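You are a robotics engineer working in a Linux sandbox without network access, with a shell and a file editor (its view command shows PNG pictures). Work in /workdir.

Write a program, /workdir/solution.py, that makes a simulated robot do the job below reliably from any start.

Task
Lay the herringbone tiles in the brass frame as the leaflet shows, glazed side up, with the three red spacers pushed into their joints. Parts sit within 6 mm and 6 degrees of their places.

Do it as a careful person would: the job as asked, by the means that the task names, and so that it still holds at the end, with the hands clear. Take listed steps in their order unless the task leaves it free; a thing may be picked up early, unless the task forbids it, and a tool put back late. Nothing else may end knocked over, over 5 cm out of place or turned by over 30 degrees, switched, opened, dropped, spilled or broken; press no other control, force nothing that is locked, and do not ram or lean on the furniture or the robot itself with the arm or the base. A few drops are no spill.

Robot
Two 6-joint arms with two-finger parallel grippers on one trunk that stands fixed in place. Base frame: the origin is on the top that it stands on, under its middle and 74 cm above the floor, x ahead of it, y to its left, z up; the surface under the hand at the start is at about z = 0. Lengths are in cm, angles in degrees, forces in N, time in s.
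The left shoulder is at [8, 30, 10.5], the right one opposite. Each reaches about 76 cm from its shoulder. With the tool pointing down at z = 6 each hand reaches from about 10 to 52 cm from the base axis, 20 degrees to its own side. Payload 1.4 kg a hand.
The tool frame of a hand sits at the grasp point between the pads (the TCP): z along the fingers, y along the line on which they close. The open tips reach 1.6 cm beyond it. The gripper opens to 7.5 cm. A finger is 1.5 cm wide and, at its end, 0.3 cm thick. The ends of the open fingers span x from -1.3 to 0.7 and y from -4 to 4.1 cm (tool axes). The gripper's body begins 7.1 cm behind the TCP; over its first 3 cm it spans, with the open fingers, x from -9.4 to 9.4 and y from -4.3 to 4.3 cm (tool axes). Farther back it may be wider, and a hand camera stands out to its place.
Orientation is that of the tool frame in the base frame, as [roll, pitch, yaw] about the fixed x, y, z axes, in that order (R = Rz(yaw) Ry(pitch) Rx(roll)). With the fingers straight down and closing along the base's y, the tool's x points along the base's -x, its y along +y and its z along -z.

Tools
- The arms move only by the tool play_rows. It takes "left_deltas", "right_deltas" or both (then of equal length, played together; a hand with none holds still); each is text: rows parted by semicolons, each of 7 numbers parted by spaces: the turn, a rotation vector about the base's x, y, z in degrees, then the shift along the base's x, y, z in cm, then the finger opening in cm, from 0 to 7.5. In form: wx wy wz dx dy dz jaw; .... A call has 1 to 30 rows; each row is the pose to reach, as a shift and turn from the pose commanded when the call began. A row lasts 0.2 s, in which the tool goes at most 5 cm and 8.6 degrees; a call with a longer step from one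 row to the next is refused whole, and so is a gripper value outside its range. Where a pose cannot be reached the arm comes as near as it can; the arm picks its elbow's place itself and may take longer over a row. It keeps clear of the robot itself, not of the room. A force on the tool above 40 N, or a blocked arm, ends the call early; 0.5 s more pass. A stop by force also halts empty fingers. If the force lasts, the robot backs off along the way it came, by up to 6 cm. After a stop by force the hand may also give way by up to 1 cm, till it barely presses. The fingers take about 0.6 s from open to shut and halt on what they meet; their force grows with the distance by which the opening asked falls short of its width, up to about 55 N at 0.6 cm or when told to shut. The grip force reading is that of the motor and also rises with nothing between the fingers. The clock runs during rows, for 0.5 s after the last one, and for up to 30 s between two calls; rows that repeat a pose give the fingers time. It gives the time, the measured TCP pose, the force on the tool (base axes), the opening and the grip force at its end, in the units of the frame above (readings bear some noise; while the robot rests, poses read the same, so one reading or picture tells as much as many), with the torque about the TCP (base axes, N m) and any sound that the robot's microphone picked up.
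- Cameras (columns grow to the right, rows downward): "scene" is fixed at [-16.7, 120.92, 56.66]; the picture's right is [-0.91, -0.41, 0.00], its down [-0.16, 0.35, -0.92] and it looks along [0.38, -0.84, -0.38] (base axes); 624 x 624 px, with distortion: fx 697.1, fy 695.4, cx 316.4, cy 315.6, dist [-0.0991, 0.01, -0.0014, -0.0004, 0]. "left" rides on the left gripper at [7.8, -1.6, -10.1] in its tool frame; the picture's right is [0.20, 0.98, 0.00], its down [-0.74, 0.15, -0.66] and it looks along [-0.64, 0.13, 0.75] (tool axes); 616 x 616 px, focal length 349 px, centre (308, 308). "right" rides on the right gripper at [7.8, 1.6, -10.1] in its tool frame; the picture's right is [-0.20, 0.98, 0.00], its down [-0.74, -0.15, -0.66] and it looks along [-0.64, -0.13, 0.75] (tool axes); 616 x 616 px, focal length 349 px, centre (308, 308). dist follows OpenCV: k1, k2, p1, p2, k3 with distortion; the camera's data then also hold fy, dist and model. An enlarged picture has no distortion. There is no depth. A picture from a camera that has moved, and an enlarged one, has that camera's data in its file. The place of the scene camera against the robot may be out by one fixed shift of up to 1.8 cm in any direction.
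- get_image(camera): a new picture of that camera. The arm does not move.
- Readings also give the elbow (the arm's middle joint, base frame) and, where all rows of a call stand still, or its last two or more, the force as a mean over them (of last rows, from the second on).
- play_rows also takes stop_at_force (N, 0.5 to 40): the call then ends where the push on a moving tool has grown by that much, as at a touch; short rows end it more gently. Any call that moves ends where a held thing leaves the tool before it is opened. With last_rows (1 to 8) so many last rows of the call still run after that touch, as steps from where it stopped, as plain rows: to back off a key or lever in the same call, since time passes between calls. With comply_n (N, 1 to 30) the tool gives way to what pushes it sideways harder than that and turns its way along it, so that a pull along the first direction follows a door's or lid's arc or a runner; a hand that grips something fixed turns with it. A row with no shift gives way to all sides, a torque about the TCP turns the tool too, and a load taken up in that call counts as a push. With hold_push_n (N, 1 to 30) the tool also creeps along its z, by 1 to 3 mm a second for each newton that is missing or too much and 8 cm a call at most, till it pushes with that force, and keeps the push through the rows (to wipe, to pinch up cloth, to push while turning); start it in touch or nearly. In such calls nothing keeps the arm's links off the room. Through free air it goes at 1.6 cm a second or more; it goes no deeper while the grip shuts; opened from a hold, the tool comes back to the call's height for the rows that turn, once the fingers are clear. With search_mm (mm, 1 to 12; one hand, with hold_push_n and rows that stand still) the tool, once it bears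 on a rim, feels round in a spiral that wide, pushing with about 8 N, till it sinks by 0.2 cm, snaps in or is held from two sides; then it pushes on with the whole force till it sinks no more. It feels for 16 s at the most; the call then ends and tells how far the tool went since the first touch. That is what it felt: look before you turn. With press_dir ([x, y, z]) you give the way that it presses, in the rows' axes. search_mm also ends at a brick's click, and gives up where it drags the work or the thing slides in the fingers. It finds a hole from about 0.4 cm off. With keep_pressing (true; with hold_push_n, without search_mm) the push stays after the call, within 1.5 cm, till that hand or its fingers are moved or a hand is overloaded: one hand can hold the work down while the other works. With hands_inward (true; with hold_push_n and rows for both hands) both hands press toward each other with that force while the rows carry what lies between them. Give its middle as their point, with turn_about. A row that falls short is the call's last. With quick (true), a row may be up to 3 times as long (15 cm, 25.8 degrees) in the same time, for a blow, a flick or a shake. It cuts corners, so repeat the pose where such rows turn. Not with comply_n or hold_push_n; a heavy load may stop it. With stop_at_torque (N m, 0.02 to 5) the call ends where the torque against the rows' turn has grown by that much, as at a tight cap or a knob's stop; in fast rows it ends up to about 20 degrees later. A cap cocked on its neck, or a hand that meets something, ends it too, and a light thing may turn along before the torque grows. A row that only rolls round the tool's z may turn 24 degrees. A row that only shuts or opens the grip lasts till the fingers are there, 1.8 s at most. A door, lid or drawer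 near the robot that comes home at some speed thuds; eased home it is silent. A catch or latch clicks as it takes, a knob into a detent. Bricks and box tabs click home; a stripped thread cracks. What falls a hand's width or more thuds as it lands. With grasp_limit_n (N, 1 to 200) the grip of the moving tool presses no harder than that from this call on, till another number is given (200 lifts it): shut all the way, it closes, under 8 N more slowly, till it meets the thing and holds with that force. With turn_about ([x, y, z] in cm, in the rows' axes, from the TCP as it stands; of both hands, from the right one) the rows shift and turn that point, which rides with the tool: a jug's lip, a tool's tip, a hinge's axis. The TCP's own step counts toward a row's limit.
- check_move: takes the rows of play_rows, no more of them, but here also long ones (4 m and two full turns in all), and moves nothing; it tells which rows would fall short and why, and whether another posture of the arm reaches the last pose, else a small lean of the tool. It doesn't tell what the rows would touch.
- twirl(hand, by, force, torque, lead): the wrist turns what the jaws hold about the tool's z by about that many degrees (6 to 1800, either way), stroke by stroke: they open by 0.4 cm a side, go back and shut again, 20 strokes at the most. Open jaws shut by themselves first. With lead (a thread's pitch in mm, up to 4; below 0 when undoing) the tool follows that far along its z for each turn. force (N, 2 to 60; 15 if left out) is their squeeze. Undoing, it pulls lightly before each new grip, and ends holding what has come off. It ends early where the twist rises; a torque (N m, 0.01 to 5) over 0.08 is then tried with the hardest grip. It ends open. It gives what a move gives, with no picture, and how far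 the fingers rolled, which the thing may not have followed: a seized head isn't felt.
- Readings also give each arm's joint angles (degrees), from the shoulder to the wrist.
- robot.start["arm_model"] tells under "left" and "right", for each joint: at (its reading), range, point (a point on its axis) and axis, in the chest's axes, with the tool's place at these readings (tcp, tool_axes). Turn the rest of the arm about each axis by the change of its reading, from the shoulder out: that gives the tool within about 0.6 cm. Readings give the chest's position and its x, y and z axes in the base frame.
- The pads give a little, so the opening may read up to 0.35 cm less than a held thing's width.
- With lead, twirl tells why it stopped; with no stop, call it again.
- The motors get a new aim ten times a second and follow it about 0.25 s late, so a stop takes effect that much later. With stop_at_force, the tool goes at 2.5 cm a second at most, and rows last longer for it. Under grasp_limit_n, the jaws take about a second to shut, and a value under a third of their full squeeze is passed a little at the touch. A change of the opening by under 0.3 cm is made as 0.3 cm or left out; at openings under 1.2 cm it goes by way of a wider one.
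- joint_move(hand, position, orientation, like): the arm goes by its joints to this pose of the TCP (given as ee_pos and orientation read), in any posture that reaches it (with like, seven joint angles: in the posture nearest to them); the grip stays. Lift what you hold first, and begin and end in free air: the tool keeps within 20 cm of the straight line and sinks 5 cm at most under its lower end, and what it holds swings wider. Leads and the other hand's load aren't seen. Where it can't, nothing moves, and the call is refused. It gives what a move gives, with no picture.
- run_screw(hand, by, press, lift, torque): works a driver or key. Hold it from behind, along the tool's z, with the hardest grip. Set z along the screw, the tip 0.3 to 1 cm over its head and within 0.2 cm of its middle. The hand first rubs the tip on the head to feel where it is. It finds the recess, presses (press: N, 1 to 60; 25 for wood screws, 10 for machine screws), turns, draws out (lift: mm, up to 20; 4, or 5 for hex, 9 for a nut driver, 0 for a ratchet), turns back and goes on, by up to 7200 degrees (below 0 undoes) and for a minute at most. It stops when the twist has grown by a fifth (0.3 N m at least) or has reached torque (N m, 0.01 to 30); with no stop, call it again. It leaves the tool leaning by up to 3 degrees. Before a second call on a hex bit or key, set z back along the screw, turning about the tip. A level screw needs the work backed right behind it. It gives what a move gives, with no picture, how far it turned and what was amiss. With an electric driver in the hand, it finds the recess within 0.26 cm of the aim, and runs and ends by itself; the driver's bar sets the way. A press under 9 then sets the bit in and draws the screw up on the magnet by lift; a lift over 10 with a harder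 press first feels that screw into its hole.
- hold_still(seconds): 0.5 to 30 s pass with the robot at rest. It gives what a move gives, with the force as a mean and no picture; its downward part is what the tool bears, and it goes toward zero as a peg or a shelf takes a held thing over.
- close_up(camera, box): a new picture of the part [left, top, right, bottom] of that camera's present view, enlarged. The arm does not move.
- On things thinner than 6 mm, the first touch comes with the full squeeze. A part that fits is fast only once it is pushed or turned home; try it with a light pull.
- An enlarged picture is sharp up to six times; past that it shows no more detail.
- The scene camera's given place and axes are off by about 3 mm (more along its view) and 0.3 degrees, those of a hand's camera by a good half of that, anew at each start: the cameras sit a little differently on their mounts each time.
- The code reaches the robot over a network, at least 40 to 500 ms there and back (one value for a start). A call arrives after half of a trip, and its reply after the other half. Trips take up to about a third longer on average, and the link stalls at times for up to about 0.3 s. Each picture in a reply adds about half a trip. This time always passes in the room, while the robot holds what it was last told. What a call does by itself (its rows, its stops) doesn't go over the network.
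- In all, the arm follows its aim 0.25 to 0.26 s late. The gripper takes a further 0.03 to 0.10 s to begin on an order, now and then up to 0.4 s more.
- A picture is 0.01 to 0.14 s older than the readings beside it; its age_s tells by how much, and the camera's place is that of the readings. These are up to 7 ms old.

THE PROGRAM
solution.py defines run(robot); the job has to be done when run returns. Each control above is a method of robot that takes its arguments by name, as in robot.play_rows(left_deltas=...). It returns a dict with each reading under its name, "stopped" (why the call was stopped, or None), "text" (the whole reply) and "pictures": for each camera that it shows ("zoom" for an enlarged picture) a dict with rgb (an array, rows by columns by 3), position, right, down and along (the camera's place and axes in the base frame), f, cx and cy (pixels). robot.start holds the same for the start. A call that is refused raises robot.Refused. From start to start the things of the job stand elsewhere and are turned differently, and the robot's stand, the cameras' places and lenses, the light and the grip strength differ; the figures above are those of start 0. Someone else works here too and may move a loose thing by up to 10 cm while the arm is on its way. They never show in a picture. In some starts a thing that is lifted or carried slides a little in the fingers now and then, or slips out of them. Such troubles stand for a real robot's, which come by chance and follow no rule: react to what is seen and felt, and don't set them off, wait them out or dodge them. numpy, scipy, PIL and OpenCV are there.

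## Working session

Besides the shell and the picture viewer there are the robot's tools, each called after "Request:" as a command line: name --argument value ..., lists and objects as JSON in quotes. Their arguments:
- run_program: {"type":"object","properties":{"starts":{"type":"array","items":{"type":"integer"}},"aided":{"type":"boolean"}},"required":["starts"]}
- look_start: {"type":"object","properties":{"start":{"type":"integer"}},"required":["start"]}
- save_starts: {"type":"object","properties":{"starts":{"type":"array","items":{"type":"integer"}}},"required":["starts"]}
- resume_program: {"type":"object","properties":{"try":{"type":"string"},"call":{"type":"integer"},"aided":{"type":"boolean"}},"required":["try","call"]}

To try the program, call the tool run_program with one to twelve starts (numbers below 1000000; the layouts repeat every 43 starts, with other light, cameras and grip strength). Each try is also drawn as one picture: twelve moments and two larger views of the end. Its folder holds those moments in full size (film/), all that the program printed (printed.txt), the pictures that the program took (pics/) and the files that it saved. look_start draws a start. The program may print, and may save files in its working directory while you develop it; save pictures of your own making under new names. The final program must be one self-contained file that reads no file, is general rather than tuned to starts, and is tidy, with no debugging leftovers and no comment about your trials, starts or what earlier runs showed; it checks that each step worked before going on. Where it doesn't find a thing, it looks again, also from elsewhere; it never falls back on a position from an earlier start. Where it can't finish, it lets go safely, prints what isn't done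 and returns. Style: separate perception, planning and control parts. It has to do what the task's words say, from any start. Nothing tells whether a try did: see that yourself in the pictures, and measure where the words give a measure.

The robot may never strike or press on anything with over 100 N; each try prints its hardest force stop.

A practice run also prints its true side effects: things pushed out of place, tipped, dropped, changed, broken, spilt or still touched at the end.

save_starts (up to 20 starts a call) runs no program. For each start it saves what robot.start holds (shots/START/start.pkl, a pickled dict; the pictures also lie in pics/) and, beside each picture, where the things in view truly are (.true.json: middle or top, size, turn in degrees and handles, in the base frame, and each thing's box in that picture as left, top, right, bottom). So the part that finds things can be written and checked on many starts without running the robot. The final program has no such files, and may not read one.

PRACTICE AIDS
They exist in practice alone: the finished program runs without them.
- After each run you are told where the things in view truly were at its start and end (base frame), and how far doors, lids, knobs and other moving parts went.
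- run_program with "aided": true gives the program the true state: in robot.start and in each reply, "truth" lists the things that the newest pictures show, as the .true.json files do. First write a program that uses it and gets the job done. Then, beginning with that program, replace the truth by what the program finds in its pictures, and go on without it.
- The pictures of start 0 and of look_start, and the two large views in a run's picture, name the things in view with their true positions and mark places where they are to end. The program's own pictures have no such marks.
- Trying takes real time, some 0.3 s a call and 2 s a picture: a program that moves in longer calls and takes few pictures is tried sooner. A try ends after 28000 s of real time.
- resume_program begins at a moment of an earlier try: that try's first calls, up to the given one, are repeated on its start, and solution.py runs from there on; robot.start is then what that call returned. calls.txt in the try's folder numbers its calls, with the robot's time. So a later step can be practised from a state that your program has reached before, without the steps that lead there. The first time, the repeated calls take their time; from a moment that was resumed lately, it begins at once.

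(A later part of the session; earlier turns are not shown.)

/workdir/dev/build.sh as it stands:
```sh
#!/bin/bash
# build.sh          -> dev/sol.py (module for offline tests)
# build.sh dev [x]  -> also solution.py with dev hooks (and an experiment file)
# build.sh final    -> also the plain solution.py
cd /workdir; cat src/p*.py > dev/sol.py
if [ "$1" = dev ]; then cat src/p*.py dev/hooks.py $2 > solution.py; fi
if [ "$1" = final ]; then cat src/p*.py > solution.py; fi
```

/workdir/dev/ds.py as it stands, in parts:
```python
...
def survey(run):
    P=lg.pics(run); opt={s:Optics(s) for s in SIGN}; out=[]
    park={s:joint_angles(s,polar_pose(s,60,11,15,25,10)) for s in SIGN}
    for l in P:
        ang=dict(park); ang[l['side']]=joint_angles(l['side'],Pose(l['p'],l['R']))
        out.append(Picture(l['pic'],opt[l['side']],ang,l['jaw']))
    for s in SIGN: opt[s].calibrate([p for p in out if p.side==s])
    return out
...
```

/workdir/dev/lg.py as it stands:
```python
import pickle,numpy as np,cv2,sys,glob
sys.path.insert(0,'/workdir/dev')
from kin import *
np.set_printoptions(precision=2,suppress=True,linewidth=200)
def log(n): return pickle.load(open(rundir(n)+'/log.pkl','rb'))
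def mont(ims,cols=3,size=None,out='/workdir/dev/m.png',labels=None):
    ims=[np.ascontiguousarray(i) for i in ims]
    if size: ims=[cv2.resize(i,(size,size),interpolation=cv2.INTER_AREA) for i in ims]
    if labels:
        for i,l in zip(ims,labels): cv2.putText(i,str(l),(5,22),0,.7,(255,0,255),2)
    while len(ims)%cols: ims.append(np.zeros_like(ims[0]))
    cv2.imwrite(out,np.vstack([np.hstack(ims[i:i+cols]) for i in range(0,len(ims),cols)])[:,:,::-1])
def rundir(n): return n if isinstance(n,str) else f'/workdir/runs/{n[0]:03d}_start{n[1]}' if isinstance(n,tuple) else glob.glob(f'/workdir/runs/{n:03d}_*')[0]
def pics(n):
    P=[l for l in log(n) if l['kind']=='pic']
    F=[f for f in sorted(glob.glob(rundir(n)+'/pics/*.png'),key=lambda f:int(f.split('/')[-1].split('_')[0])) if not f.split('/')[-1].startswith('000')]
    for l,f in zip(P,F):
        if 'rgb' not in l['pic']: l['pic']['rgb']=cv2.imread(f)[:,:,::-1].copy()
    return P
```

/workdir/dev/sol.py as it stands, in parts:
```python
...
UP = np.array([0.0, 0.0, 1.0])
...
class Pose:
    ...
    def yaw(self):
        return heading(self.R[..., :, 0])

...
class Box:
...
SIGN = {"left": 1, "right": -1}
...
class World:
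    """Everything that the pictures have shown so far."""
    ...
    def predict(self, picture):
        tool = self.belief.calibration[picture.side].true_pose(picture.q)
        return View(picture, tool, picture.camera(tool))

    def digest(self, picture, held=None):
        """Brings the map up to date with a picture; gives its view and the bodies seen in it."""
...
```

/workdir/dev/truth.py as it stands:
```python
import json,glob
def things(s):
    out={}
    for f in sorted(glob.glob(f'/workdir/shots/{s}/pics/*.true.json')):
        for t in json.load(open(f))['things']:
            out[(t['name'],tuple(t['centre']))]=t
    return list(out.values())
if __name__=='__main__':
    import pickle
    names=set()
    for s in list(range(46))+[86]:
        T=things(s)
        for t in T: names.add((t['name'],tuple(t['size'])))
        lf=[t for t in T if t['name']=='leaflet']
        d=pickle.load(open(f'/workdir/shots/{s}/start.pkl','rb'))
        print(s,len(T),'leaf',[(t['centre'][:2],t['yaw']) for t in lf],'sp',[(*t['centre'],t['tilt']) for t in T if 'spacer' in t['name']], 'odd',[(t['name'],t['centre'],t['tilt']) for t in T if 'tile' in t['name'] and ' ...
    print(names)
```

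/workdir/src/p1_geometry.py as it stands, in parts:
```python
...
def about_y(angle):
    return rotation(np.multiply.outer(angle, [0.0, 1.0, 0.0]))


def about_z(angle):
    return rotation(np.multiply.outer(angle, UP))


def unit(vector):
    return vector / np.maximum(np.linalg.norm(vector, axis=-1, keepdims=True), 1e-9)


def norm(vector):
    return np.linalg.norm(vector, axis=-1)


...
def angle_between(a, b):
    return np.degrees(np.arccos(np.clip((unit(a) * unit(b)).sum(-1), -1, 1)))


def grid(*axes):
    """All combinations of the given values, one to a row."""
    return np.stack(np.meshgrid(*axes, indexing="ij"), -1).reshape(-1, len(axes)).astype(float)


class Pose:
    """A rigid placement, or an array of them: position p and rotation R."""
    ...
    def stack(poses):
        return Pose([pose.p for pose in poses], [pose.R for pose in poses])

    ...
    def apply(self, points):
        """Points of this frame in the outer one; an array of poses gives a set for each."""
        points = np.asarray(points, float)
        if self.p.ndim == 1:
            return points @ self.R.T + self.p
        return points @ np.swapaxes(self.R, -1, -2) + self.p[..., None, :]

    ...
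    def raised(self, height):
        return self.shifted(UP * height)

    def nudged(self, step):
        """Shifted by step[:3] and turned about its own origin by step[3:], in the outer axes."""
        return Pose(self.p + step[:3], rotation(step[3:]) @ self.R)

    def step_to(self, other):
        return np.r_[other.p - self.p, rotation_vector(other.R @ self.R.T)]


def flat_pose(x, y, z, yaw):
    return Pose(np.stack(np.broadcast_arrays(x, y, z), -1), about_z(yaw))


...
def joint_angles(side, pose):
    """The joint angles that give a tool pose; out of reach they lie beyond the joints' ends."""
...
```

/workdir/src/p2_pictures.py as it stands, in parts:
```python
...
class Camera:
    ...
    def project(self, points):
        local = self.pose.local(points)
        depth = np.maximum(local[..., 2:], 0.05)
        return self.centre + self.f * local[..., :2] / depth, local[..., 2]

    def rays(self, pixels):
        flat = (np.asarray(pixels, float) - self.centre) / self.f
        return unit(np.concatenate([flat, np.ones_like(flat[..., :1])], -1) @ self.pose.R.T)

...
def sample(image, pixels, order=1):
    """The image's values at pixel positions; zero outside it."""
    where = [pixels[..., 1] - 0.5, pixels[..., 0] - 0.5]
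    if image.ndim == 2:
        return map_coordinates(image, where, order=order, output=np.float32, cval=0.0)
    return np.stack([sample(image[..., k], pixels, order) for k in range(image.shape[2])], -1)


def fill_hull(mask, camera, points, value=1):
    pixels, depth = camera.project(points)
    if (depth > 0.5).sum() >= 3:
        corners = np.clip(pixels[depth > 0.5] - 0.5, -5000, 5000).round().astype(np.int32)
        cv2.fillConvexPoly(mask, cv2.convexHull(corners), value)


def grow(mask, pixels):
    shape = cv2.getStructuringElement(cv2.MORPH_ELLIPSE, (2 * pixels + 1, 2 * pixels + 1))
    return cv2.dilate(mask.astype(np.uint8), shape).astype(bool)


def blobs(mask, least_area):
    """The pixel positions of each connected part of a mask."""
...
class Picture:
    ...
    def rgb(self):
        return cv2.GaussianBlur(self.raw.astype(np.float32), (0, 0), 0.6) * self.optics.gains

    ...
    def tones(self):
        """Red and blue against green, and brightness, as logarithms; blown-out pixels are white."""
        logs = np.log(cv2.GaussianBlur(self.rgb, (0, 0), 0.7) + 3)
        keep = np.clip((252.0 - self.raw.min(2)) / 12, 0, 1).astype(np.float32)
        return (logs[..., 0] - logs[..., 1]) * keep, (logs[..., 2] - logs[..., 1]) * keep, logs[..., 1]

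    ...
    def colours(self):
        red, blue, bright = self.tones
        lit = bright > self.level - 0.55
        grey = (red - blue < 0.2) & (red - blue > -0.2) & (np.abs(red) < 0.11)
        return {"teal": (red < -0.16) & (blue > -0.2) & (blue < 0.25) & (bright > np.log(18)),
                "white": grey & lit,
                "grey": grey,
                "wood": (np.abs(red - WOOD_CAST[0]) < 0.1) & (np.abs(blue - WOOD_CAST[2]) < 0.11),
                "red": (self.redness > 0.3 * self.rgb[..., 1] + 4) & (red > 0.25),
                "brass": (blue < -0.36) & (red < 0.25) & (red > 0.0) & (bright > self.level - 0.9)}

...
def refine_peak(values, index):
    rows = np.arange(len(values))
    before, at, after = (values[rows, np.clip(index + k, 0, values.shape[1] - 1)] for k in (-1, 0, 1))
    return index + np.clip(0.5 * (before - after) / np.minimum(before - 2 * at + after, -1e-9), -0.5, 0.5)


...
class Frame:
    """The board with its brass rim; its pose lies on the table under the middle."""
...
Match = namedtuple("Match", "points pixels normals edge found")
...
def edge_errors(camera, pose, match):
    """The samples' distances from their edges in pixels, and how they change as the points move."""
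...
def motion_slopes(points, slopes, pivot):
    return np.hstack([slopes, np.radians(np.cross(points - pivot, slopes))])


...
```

View /workdir/dev/m.png

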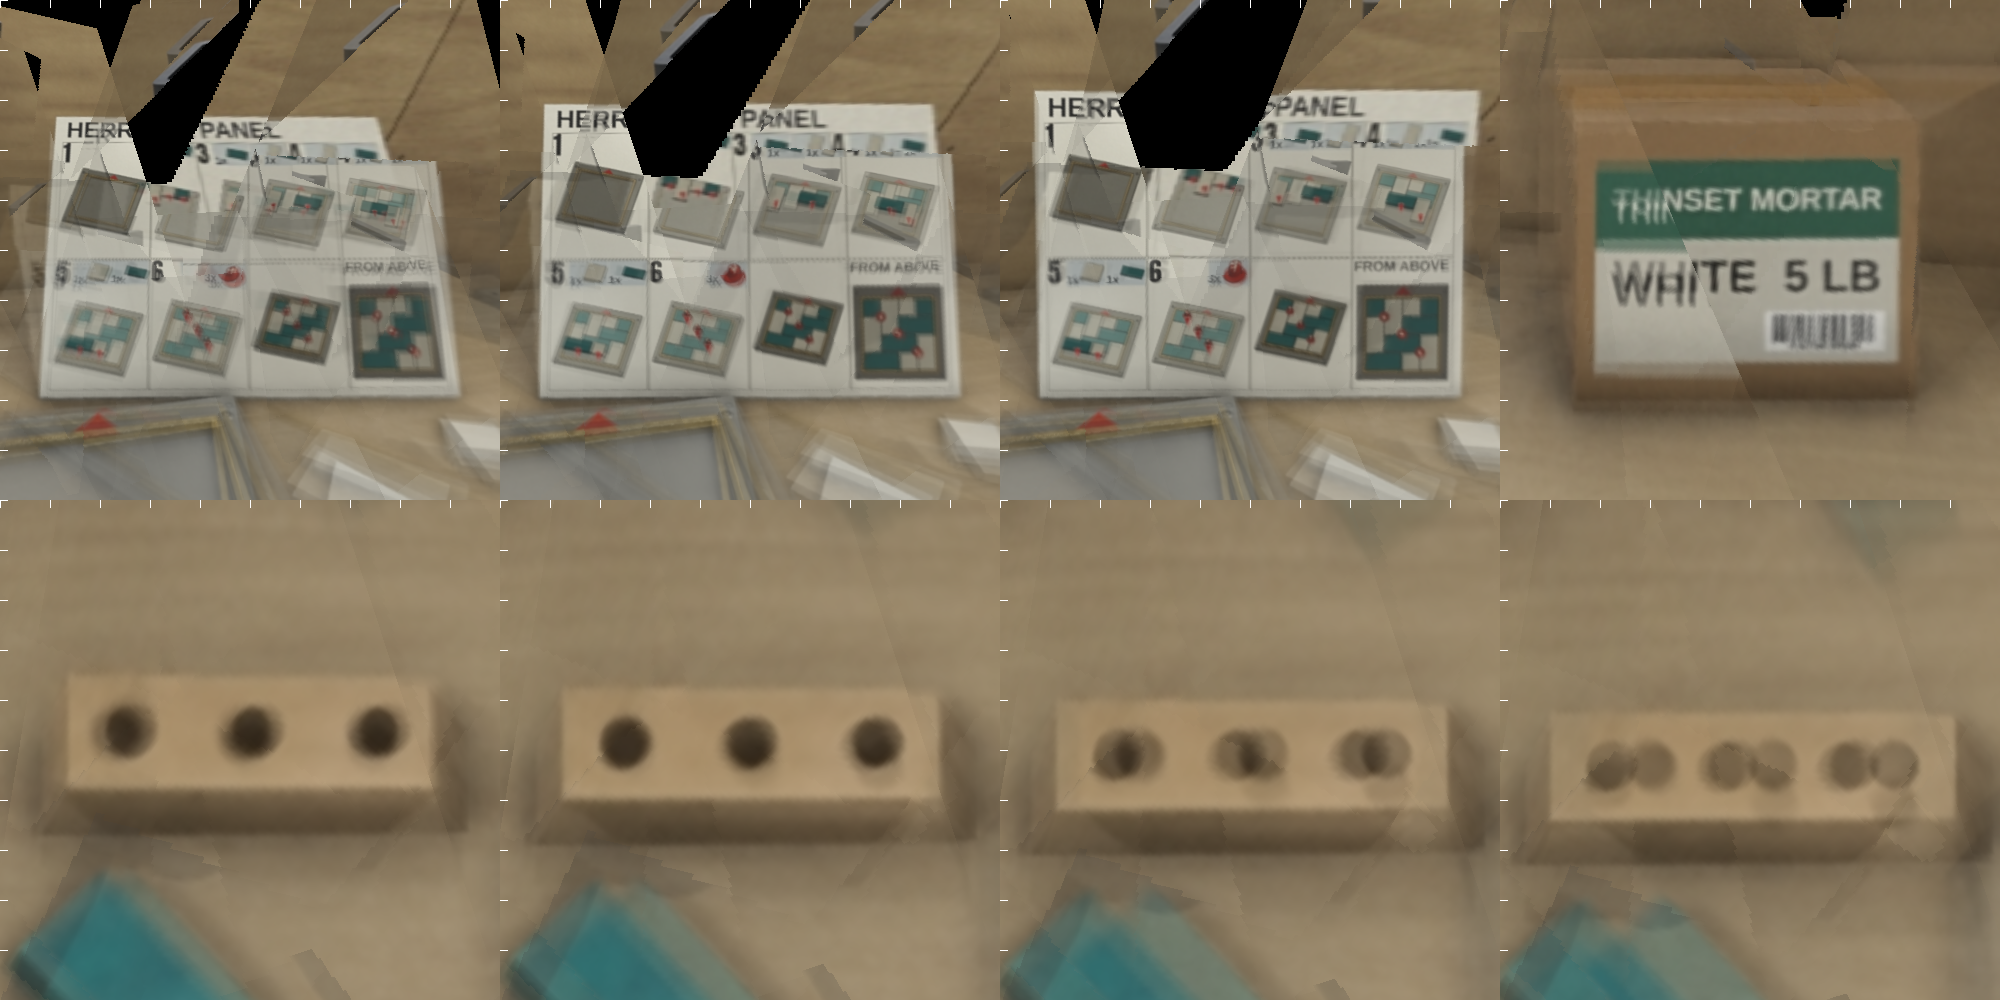

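```bash
cd /workdir
git init -q . 2>/dev/null; printf 'runs\nshots\npics\nstart0\n*.pkl\n*.png\n__pycache__\n' > .gitignore
mv src/p3_belief.py src/p4_belief.py
cat > src/p3_shapes.py <<'E'

# ======================================================================================
# Perception: the spacers
# ======================================================================================

def ring(radius, z):
    return about_z(np.arange(0.0, 360, 15)) @ [radius * 1.004, 0, z]


class Spacer:
    """A spacer; its pose lies under the middle of the flange, z up the knob, x along the T's stem."""
    KNOB, HEIGHT, FLANGE, BLADE = 0.8, 2.0, 1.4, 0.8
    MIDDLE = np.array([0.0, 0.0, 0.7])
    BODY = [np.vstack([ring(FLANGE, 0), ring(FLANGE, 0.2), ring(KNOB, 0.4)]),
            np.vstack([ring(KNOB, 0), ring(KNOB, HEIGHT - 0.1), ring(KNOB - 0.1, HEIGHT)]),
            np.vstack([grid([-0.12, 0.12], [-0.9, 0.9], [0, -0.45]), grid([-0.05, 0.05], [-0.8, 0.8], [-BLADE])]),
            np.vstack([grid([0, 0.9], [-0.12, 0.12], [0, -0.45]), grid([0, 0.8], [-0.05, 0.05], [-BLADE])])]
    MARK = [grid([-0.125, 0.125], [-0.55, 0.55], [HEIGHT]), grid([0, 0.58], [-0.125, 0.125], [HEIGHT])]

    def __init__(self, pose):
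        self.pose = pose
        self.measured, self.turn_known = False, False
        self.sightings, self.weight, self.junction = 0, 0.0, None

    def __str__(self):
        return "spacer"

    @property
    def middle(self):
        return self.pose.apply(self.MIDDLE)

    def boxes(self, pose=None, margin=0.0):
        pose = pose or self.pose
        if not self.measured:
            return [Box(pose.raised(self.MIDDLE[2]), np.full(3, 1.6 + margin))]
        return [Box(pose @ Pose([0, 0, z]), np.array(half) + margin) for z, half in
                ((0.12, (1.3, 1.3, 0.15)), (1.0, (0.75, 0.75, 1.0)), (-0.4, (0.8, 0.8, 0.4)))]


def outline(mask, strength, unknown, count):
    """Points on a mask's border, set on the steepest fall of strength, away from unknown pixels."""
    contours = cv2.findContours(mask.astype(np.uint8), cv2.RETR_EXTERNAL, cv2.CHAIN_APPROX_NONE)[0]
    points = np.vstack([contour[:, 0] for contour in contours]) + 0.5
    inside = (points > 3).all(1) & (points < np.array(mask.shape[::-1]) - 3).all(1)
    points = points[inside & (sample(grow(unknown, 3).astype(np.uint8), points, 0) == 0)]
    points = points[::max(1, len(points) // count)]
    if not len(points):
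        return points
    soft = cv2.GaussianBlur(mask.astype(np.float32), (0, 0), 2.5)
    normals = -unit(np.stack([sample(slope, points) for slope in np.gradient(soft)[::-1]], 1))
    fall = -np.gradient(sample(strength, points[:, None] + np.arange(-3, 3.1, 0.5)[:, None] * normals[:, None]), axis=1)
    return points + (0.5 * refine_peak(fall, fall[:, 1:-1].argmax(1) + 1) - 3)[:, None] * normals


def match_outline(camera, pose, parts, pixels):
    """Pairs outline pixels with the nearest sides of some convex parts' joint silhouette."""
    options = []
    for part in parts:
        corners = camera.project(pose.apply(part))[0]
        hull = cv2.convexHull(corners.astype(np.float32), returnPoints=False)[:, 0]
        starts, ends = hull, np.roll(hull, -1)
        sides = corners[ends] - corners[starts]
        normals = unit(sides)[:, ::-1] * [1, -1]
        distances = pixels @ normals.T - (corners[starts] * normals).sum(1)
        k = distances.argmax(1)
        along = ((pixels - corners[starts[k]]) * sides[k]).sum(1) / np.maximum(norm(sides[k]) ** 2, 1e-9)
        points = part[starts[k]] + np.clip(along, 0, 1)[:, None] * (part[ends[k]] - part[starts[k]])
        options.append(np.column_stack([distances.max(1), points, normals[k]]))
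    options = np.array(options)
    best = options[options[:, :, 0].argmin(0), np.arange(len(pixels))]
    return Match(best[:, 1:4], pixels, best[:, 4:], None, None)


class SpacerSight:
    """The red outline and the white T of a spacer in an enlarged picture."""

    def __init__(self, picture, camera, middle, unknown):
        self.camera, self.unknown = camera, unknown
        centre, depth = camera.project(middle)
        self.scale = camera.f / depth
        parts = [(norm(blob - centre).min(), blob) for blob in
                 blobs(picture.colours["red"] & ~unknown, 0.5 * self.scale ** 2)]
        nearest = min((distance for distance, _ in parts), default=np.inf)
        self.shown = nearest < 2.0 * self.scale
        if not self.shown:
            return
        pixels = np.vstack([blob for distance, blob in parts if distance < nearest + 0.7 * self.scale])
        self.centre = pixels.mean(0)
        self.mask = np.zeros(unknown.shape, bool)
        self.mask[tuple(pixels.astype(int).T[::-1])] = True
        mark = self.find_mark(picture)
        self.mask |= grow(mark, 3)
        self.rim = outline(self.mask, picture.redness, unknown, 160)
        self.mark = outline(mark, picture.rgb[..., 1], unknown, 50) if mark.any() else np.zeros((0, 2))
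        self.shown = len(self.rim) > 30

    def find_mark(self, picture):
        """The pale patch that has red nearly all round it."""
        closed = ~grow(~grow(self.mask, int(0.2 * self.scale)), int(0.2 * self.scale))
        pale = closed & ~self.mask & ~self.unknown & (picture.rgb[..., 1] > 1.5 * np.median(picture.rgb[self.mask, 1]))
        mark = np.zeros(pale.shape, bool)
        for blob in sorted(blobs(pale, 0.05 * self.scale ** 2), key=len, reverse=True):
            mark[tuple(blob.astype(int).T[::-1])] = True
            around = grow(mark, 4) & ~grow(mark, 2) & ~self.unknown
            if around.any() and self.mask[around].mean() > 0.7:
                break
            mark[:] = False
        return mark

    def refine(self, pose, rounds, use_mark=True, sure=(1.5, 60.0)):
        """Fits a pose to the sight; sure tells how far, in cm and degrees, it may be from the start."""
        start, prior = pose, np.diag(np.repeat(sure, 3) ** -2.0)
        sets = [(Spacer.BODY, self.rim)] + [(Spacer.MARK, self.mark)] * (use_mark and len(self.mark) > 0)
        for tolerance in self.scale * np.geomspace(0.3, 0.035, rounds):
            information, pull = prior.copy(), -prior @ start.step_to(pose)
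            misses = []
            for parts, pixels in sets:
                errors, points, slopes = edge_errors(self.camera, pose, match_outline(self.camera, pose, parts, pixels))
                rows = motion_slopes(points, slopes, pose.p)
                weights = 1 / (1 + (errors / tolerance) ** 2) / tolerance ** 2
                information += rows.T @ (rows * weights[:, None])
                pull -= rows.T @ (weights * errors)
                misses.append(np.minimum(np.abs(errors) / self.scale, 0.2).mean())
            pose = pose.nudged(np.linalg.solve(information, pull))
        return sum(misses) + self.contradiction(pose), pose

    def contradiction(self, pose):
        """A cost for silhouette that isn't red, and for a T that shows or not against the pose."""
        model = np.zeros(self.mask.shape, np.uint8)
        for part in Spacer.BODY:
            fill_hull(model, self.camera, pose.apply(part))
        bare = ((model > 0) & ~self.mask & ~self.unknown).sum() / max(model.sum(), 1)
        top = pose.apply(UP * Spacer.HEIGHT)
        facing = 90 - angle_between(pose.R[:, 2], self.camera.pose.p - top)
        hidden = sample((~self.unknown).astype(np.uint8), self.camera.project(top)[0][None], 0)[0] == 0
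        wrong = facing < 0 if len(self.mark) else facing > 25 and not hidden
        return 0.3 * bare + 0.1 * wrong

    def search(self):
        """The best pose from starts in all attitudes."""
        middle = self.camera.pose.p + self.camera.rays(self.centre) * self.camera.f / self.scale
        turns = [about_z(way) @ about_y(tilt) for tilt, count in ((0, 1), (35, 6), (70, 8), (108, 12), (150, 4))
                 for way in np.linspace(0, 360, count, endpoint=False)]
        rough = sorted((self.refine(Pose(middle - turn @ Spacer.MIDDLE, turn), 5, use_mark=False) for turn in turns),
                       key=lambda rated: rated[0])
        distinct = []
        for _, pose in rough:
            if len(distinct) < 3 and all(angle_between(pose.R[:, 2], other.R[:, 2]) > 15 for other in distinct):
                distinct.append(pose)
        turned = [self.refine(pose @ Pose(R=about_z(yaw)), 7) for pose in distinct for yaw in np.arange(0.0, 360, 45)]
        return self.refine(min(turned, key=lambda rated: rated[0])[1], 10)


# ======================================================================================
# Perception: large things, found in all the survey's pictures at once
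# ======================================================================================

Patch = namedtuple("Patch", "feature z x y weight")
FRAME_LOOK = [Patch("brass", 2.0, (-half, half), (-half, half), weight)
              for half, weight in ((12.4, -1), (11.1, 3), (10.1, -3), (8.8, 1))]
RACK_LOOK = [Patch("light", 1.9, (-2.25, 2.25), (-7.5, 7.5), 1)] + [
    Patch("light", 1.9, (-0.8, 0.8), (y - 0.8, y + 0.8), -8.8) for y in (-5, 0, 5)]
LEAFLET_LOOK = [Patch("print", 0, (0, 2), (-24, 24), -1), Patch("print", 0, (0, 2), (-21, 21), 2),
                Patch("print", 0, (-2, 0), (-21, 21), -1), Patch("print", 9, (4.2, 6.2), (-25, 25), -1),
                Patch("print", 9, (4.2, 6.2), (-21, 21), 2)]
CARTON_LOOK = [Patch("green", 8.1, (0, 3), (-7.6, 7.6), 1), Patch("green", 8.1, (-3, 0), (-7.6, 7.6), -1),
               Patch("grey", 1.7, (0, 2), (-10, 10), -1), Patch("grey", 1.7, (0, 2), (-7.6, 7.6), 2),
               Patch("grey", 1.7, (-2, 0), (-7.6, 7.6), -1)]
RACK_BOXES = [Box(Pose([0, 0, 0.95]), (2.3, 7.55, 0.95))]
LEAFLET_BOXES = [Box(Pose(R=about_y(30.0)) @ Pose([0.5, 0, 15.3]), (0.6, 21.3, 15.5)),
                 Box(Pose([14.0, 0, 7.0]), (5.5, 21.3, 7.0))]
CARTON_BOXES = [Box(Pose([5.5, 0, 7.0]), (5.8, 8.8, 7.2))]
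CHART_CELL, CHART_X, CHART_Y = 0.3, np.arange(-4, 80, 0.3), np.arange(-84, 84, 0.3)


def feature_image(picture, feature):
    colours = picture.colours
    if feature == "light":
        light = np.clip(picture.tones[2] - picture.level, -0.7, 0.15)
        return np.where(colours["red"], -0.7, np.where(colours["wood"] | (light < -0.6), light, -0.15)) / 0.7
    if feature == "print":
        return (colours["grey"] | colours["green"] | colours["red"]) * 2.0 - 1
    return colours[feature] * 2.0 - 1


def chart(views, feature, z, known):
    """A feature as it shows on a level, averaged over the views; known boxes are left out."""
    cells = grid(CHART_X, CHART_Y, [z])
    total, weights = np.zeros(len(cells)), np.zeros(len(cells))
    for picture, _, camera in views:
        covered = (~picture.clear).astype(np.uint8)
        for box in known:
            fill_hull(covered, camera, box.corners)
        pixels, depth = camera.project(cells)
        seen = np.flatnonzero((depth > 2) & (pixels > 0).all(1) & (pixels < len(covered)).all(1))
        weight = sample(1 - covered, pixels[seen], 0) * (30 / norm(cells[seen] - camera.pose.p)) ** 3
        total[seen] += weight * sample(feature_image(picture, feature).astype(np.float32), pixels[seen])
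        weights[seen] += weight
    return (total / (weights + 0.01)).reshape(len(CHART_X), -1).astype(np.float32)


def find_large_thing(views, look, known, near=None):
    """The pose on the table at which a look fits best, facing the robot, and how well, up to 1."""
    charts = {key: chart(views, *key, known) for key in {patch[:2] for patch in look}}
    reach = int(max(np.hypot(np.abs(patch.x).max(), np.abs(patch.y).max()) for patch in look) / CHART_CELL) + 1
    offsets = grid(*[np.arange(-reach, reach + 1) * CHART_CELL] * 2, [0])
    places = grid(CHART_X, CHART_Y, [0])
    allowed = True if near is None else norm(places - near) < 45

    def rate(yaw):
        x, y, _ = (offsets @ about_z(yaw)).T
        score, most = 0, 0
        for key, values in charts.items():
            kernel = sum(patch.weight * np.clip(np.minimum(x - patch.x[0], patch.x[1] - x) / CHART_CELL + 0.5, 0, 1)
                         * np.clip(np.minimum(y - patch.y[0], patch.y[1] - y) / CHART_CELL + 0.5, 0, 1)
                         for patch in look if patch[:2] == key).reshape(2 * reach + 1, -1).astype(np.float32)
            score = score + cv2.filter2D(values, -1, kernel, borderType=cv2.BORDER_CONSTANT).ravel()
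            most += np.abs(kernel).sum()
        score = np.where(allowed, score / most, -1)
        return score.max(), yaw, places[score.argmax()]

    best = max(map(rate, np.arange(-44.0, 45, 4)), key=lambda rated: rated[0])
    for turn in (2, 1):
        best = max([best, rate(best[1] - turn), rate(best[1] + turn)], key=lambda rated: rated[0])
    return flat_pose(*best[2], best[1]), best[0]
E
python - <<'E'
s=open('/workdir/src/p2_pictures.py').read()
s=s.replace('''                "grey": grey,
''','''                "grey": grey,
                "green": red < -0.16,
''')
open('/workdir/src/p2_pictures.py','w').write(s)
E
cd dev; ./build.sh; cat > t4.py <<'E'
from ds import *
import time
for st in (7,15,36,41,28,10):
    P=survey((8,st)); w=World()
    for p in P: w.digest(p)
    V=[w.predict(p) for p in P]; t=time.time()
    known=[b for t_ in w.tiles if t_.sightings>1 for b in t_.boxes(margin=.2)]
    f,sf=find_large_thing(V,FRAME_LOOK,[]); known+=Frame(f).boxes(margin=.3)
    l,sl=find_large_thing(V,LEAFLET_LOOK,known); known+=[Box(l@b.pose,b.half) for b in LEAFLET_BOXES]
    c,sc=find_large_thing(V,CARTON_LOOK,known); known+=[Box(c@b.pose,b.half) for b in CARTON_BOXES]
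    r,sr=find_large_thing(V,RACK_LOOK,known,f.p)
    print(st,'frame',f.p[:2],f.yaw,round(sf,2),'leaf',l.apply([9.65,0,0])[:2],l.yaw.round(),round(sl,2),'cart',c.apply([5.5,0,0])[:2],c.yaw.round(),round(sc,2),'rack',r.p[:2]-f.p[:2],r.yaw,round(sr,2),round(time.time()-t,1))
    print('     ',[(t['centre'][:2],t['yaw']+90) for t in things(st) if t['name'] in('leaflet','thinset carton')])
E
python t4.py
```

```text
7 frame [ 34.7 -25.2] 0.0 0.68 leaf [ 58.96 -40.94] -8.0 0.74 cart [66.78 21.24] 12.0 0.81 rack [14.1 25.8] 0.0 0.44 3.2
      [([58.8, -41.0], -8.0), ([67.0, 21.0], 8.0)]
15 frame [19.1  0.3] 1.0 0.65 leaf [48.24  1.46] -2.0 0.86 cart [49.73 47.36] 9.0 0.81 rack [13.2 25.8] 0.0 0.47 3.0
      [([52.0, 46.0], 8.0), ([49.1, 0.3], -4.0)]
36 frame [35.  25.2] 1.0 0.65 leaf [65.01 20.34] 5.0 0.85 cart [66.25 72.77] 8.0 0.76 rack [13.5 25.8] 0.0 0.43 2.7
      []
41 frame [33.2 24.9] 0.0 0.71 leaf [63.84 19.54] 2.0 0.85 cart [65.36 71.77] 7.0 0.78 rack [14.1 25.5] 0.0 0.39 2.8
      []
28 frame [35.9 -4.5] 1.0 0.73 leaf [ 64.06 -14.56] 8.0 0.77 cart [68.03 41.96] 9.0 0.86 rack [13.8 25.5] 0.0 0.4 2.6
      [([62.4, -15.4], 7.0), ([67.0, 41.0], 8.0)]
10 frame [34.1 15.3] 1.0 0.65 leaf [61.43 17.17] 4.0 0.82 cart [65.36 62.77] 7.0 0.8 rack [13.5 25.8] 0.0 0.41 2.5
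      []
```

```bash
cd /workdir/dev; cat > t5.py <<'E'
from ds import *
def rd(r,s): return Pose(r[s+'_ee_pos'],Rotation.from_euler('xyz',r[s+'_orientation'],degrees=True).as_matrix())
for run in [6,(8,7),(8,15),(8,36),(8,41)]:
  for s in SIGN:
    M=[l for l in lg.log(run) if l['kind']=='move' and l['side']==s]
    if len(M)<8: continue
    qc=np.array([joint_angles(s,Pose(l['cp'],l['cR'])) for l in M]); qr=np.array([joint_angles(s,rd(l['reply'],s)) for l in M])
    d=np.diff(qc,axis=0); lag=(qc-qr)[1:]; out=[]
    for j in range(6):
        p,m=lag[d[:,j]>1.5,j],lag[d[:,j]<-1.5,j]
        out.append('%.2f±%.2f/%.2f±%.2f'%(p.mean(),p.std(),m.mean(),m.std()) if len(p) and len(m) else '-')
    print(run,s,'  '.join(out))
print(M[3]['reply'])
E
python t5.py; python - <<'E'
import lg
P=lg.pics(7); print([(l['tag'],l['side']) for l in P])
lg.mont([l['pic']['rgb'] for l in P][:8],4,460)
E
```

```text
6 left 0.09±0.16/-0.10±0.15  0.16±0.14/-0.15±0.14  0.13±0.15/-0.18±0.11  0.06±0.16/-0.13±0.19  0.14±0.16/-0.26±0.13  0.09±0.22/-0.22±0.16
(8, 7) left 0.16±0.08/0.03±0.15  0.14±0.04/-0.05±0.16  0.15±0.17/-0.27±0.02  0.17±0.23/-0.16±0.01  0.16±0.07/-0.29±0.15  0.32±0.07/-0.19±0.09
(8, 7) right 0.18±0.29/-0.38±0.35  0.25±0.05/-0.21±0.15  0.23±0.18/-0.12±0.18  -0.04±0.16/-0.12±0.12  0.05±0.11/-0.07±0.24  -0.01±0.27/-0.13±0.18
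(8, 15) left -0.15±0.17/-0.20±0.55  -0.18±0.03/0.00±0.18  0.02±0.19/0.00±0.21  0.01±0.14/-0.21±0.10  0.13±0.18/-0.23±0.17  0.23±0.52/-0.33±0.16
(8, 15) right 0.42±0.33/-0.18±0.37  0.21±0.10/-0.08±0.34  0.24±0.35/-0.10±0.23  -0.04±0.15/-0.32±0.22  0.25±0.23/-0.05±0.16  0.19±0.50/0.19±0.24
(8, 36) left 0.41±0.34/-0.31±0.28  0.03±0.01/-0.23±0.15  0.21±0.13/-0.07±0.06  0.08±0.19/-0.18±0.12  0.25±0.36/-0.06±0.02  0.03±0.62/-0.02±0.26
(8, 36) right -0.05±0.20/0.01±0.09  0.27±0.16/-0.17±0.17  0.36±0.21/-0.43±0.28  0.16±0.10/-0.10±0.16  0.13±0.17/-0.23±0.17  0.16±0.19/-0.26±0.20
(8, 41) left 0.22±0.15/-0.23±0.25  0.38±0.03/-0.06±0.18  0.21±0.10/-0.40±0.21  0.08±0.03/-0.11±0.22  0.10±0.05/-0.03±0.12  0.18±0.36/-0.11±0.17
(8, 41) right 0.16±0.22/-0.18±0.28  0.17±0.20/0.02±0.12  0.09±0.16/-0.15±0.21  0.17±0.07/-0.10±0.13  0.28±0.11/-0.15±0.20  0.37±0.27/-0.23±0.29
{'stopped': None, 'time_s': 40.8, 'left_ee_pos': [11.52, 39.61, 15.05], 'left_orientation': [-179.9, 10.1, -95.7], 'left_wrist_force': [0.4, 1.0, 0.6], 'left_wrist_torque': [0.0, -0.03, -0.05], 'left_finger_gap': 0.28, 'left_finger_force': 0.2, 'left_joint angles': [-62.9, -34.6, 0.0, 121.7, 83.5, 93.6, 21.1], 'left_elbow': [0.1, 18.39, 32.2], 'right_ee_pos': [28.53, -21.82, 21.96], 'right_orientation': [-180.0, 19.9, -130.6], 'right_wrist_force': [-1.2, -1.3, -1.4], 'right_wrist_torque': [0.07, 0.0, -0.02], 'right_finger_gap': 0.42, 'right_finger_force': 0.1, 'right_joint angles': [18.1, -10.5, 0.0, 91.7, 81.7, 79.8, -29.8], 'right_elbow': [3.29, -30.89, 36.49], "right joints allow a turn about the tool's z of": [160.0, -90.0], 'chest position': [0.0, -0.0, 10.51], 'chest axes': [[1.0, 0.0, 0.0], [0.0, 1.0, 0.0], [0.0, 0.0, 1.0]], 'truth': [{'name': 'long teal tile', 'centre': [28.5, 54.7, 0.6], 'size': [9.9, 4.8, 1.1],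 'yaw': -47.0, 'tilt': 0, 'foot_top_z': [0.0, 1.1]}, {'name': 'long teal tile', 'centre': [46.4, 68.0, 0.6], 'size': [9.9, 4.8, 1.1], 'yaw': -154.0, 'tilt': 0, 'foot_top_z': [0.0, 1.1]}, {'name': 'long teal tile', 'centre': [20.1, 40.2, 0.6], 'size': [9.9, 4.8, 1.1], 'yaw': -105.0, 'tilt': 0, 'foot_top_z': [0.0, 1.1]}, {'name': 'square teal tile', 'centre': [16.3, 67.5, 0.6], 'size': [4.8, 4.8, 1.1], 'yaw': -122.0, 'tilt': 0, 'foot_top_z': [0.0, 1.1]}, {'name': 'square teal tile', 'centre': [44.1, 56.3, 0.6], 'size': [4.8, 4.8, 1.1], 'yaw': 98.0, 'tilt': 0, 'foot_top_z': [0.0, 1.1]}, {'name': 'long white tile', 'centre': [29.7, -4.0, 0.6], 'size': [9.9, 4.8, 1.1], 'yaw': -33.0, 'tilt': 0, 'foot_top_z': [0.0, 1.1]}, {'name': 'long white tile', 'centre': [11.4, -0.3, 0.6], 'size': [9.9, 4.8, 1.1], 'yaw': -63.0, 'tilt': 0, 'foot_top_z': [0.0, 1.1]}, {'name': 'long white tile', 'centre': [32.4, 8.5, 0.6], 'size': [9.9, 4.8, 1.1], 'yaw': -15.0, 'tilt': 0, 'foot_top_z': [0.0, 1.1]}, {'name': 'square white tile', 'centre': [43.4, 4.6, 0.6], 'size': [4.8, 4.8, 1.1], 'yaw': -66.0, 'tilt': 0, 'foot_top_z': [0.0, 1.1]}, {'name': 'red tile spacer', 'centre': [22.0, 50.5, 1.2], 'size': [2.8, 2.8, 2.8], 'yaw': -117.0, 'tilt': 108, 'foot_top_z': [-0.9, 3.2]}, {'name': 'red tile spacer', 'centre': [53.5, 62.9, 1.2], 'size': [2.8, 2.8, 2.8], 'yaw': 118.0, 'tilt': 30, 'foot_top_z': [-0.7, 3.1]}]}
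[('sidef', 'right'), ('side', 'right'), ('sidez', 'right'), ('frontf', 'right'), ('front', 'right'), ('frontz', 'right'), ('frontc', 'right'), ('jaw0', 'left'), ('jawz0', 'left'), ('jaw1.6', 'left'), ('jawz1.6', 'left'), ('jaw3', 'left'), ('jawz3', 'left'), ('jaw4.8', 'left'), ('jawz4.8', 'left'), ('jaw6', 'left'), ('jawz6', 'left'), ('jaw7.5', 'left'), ('jawz7.5', 'left')]
```

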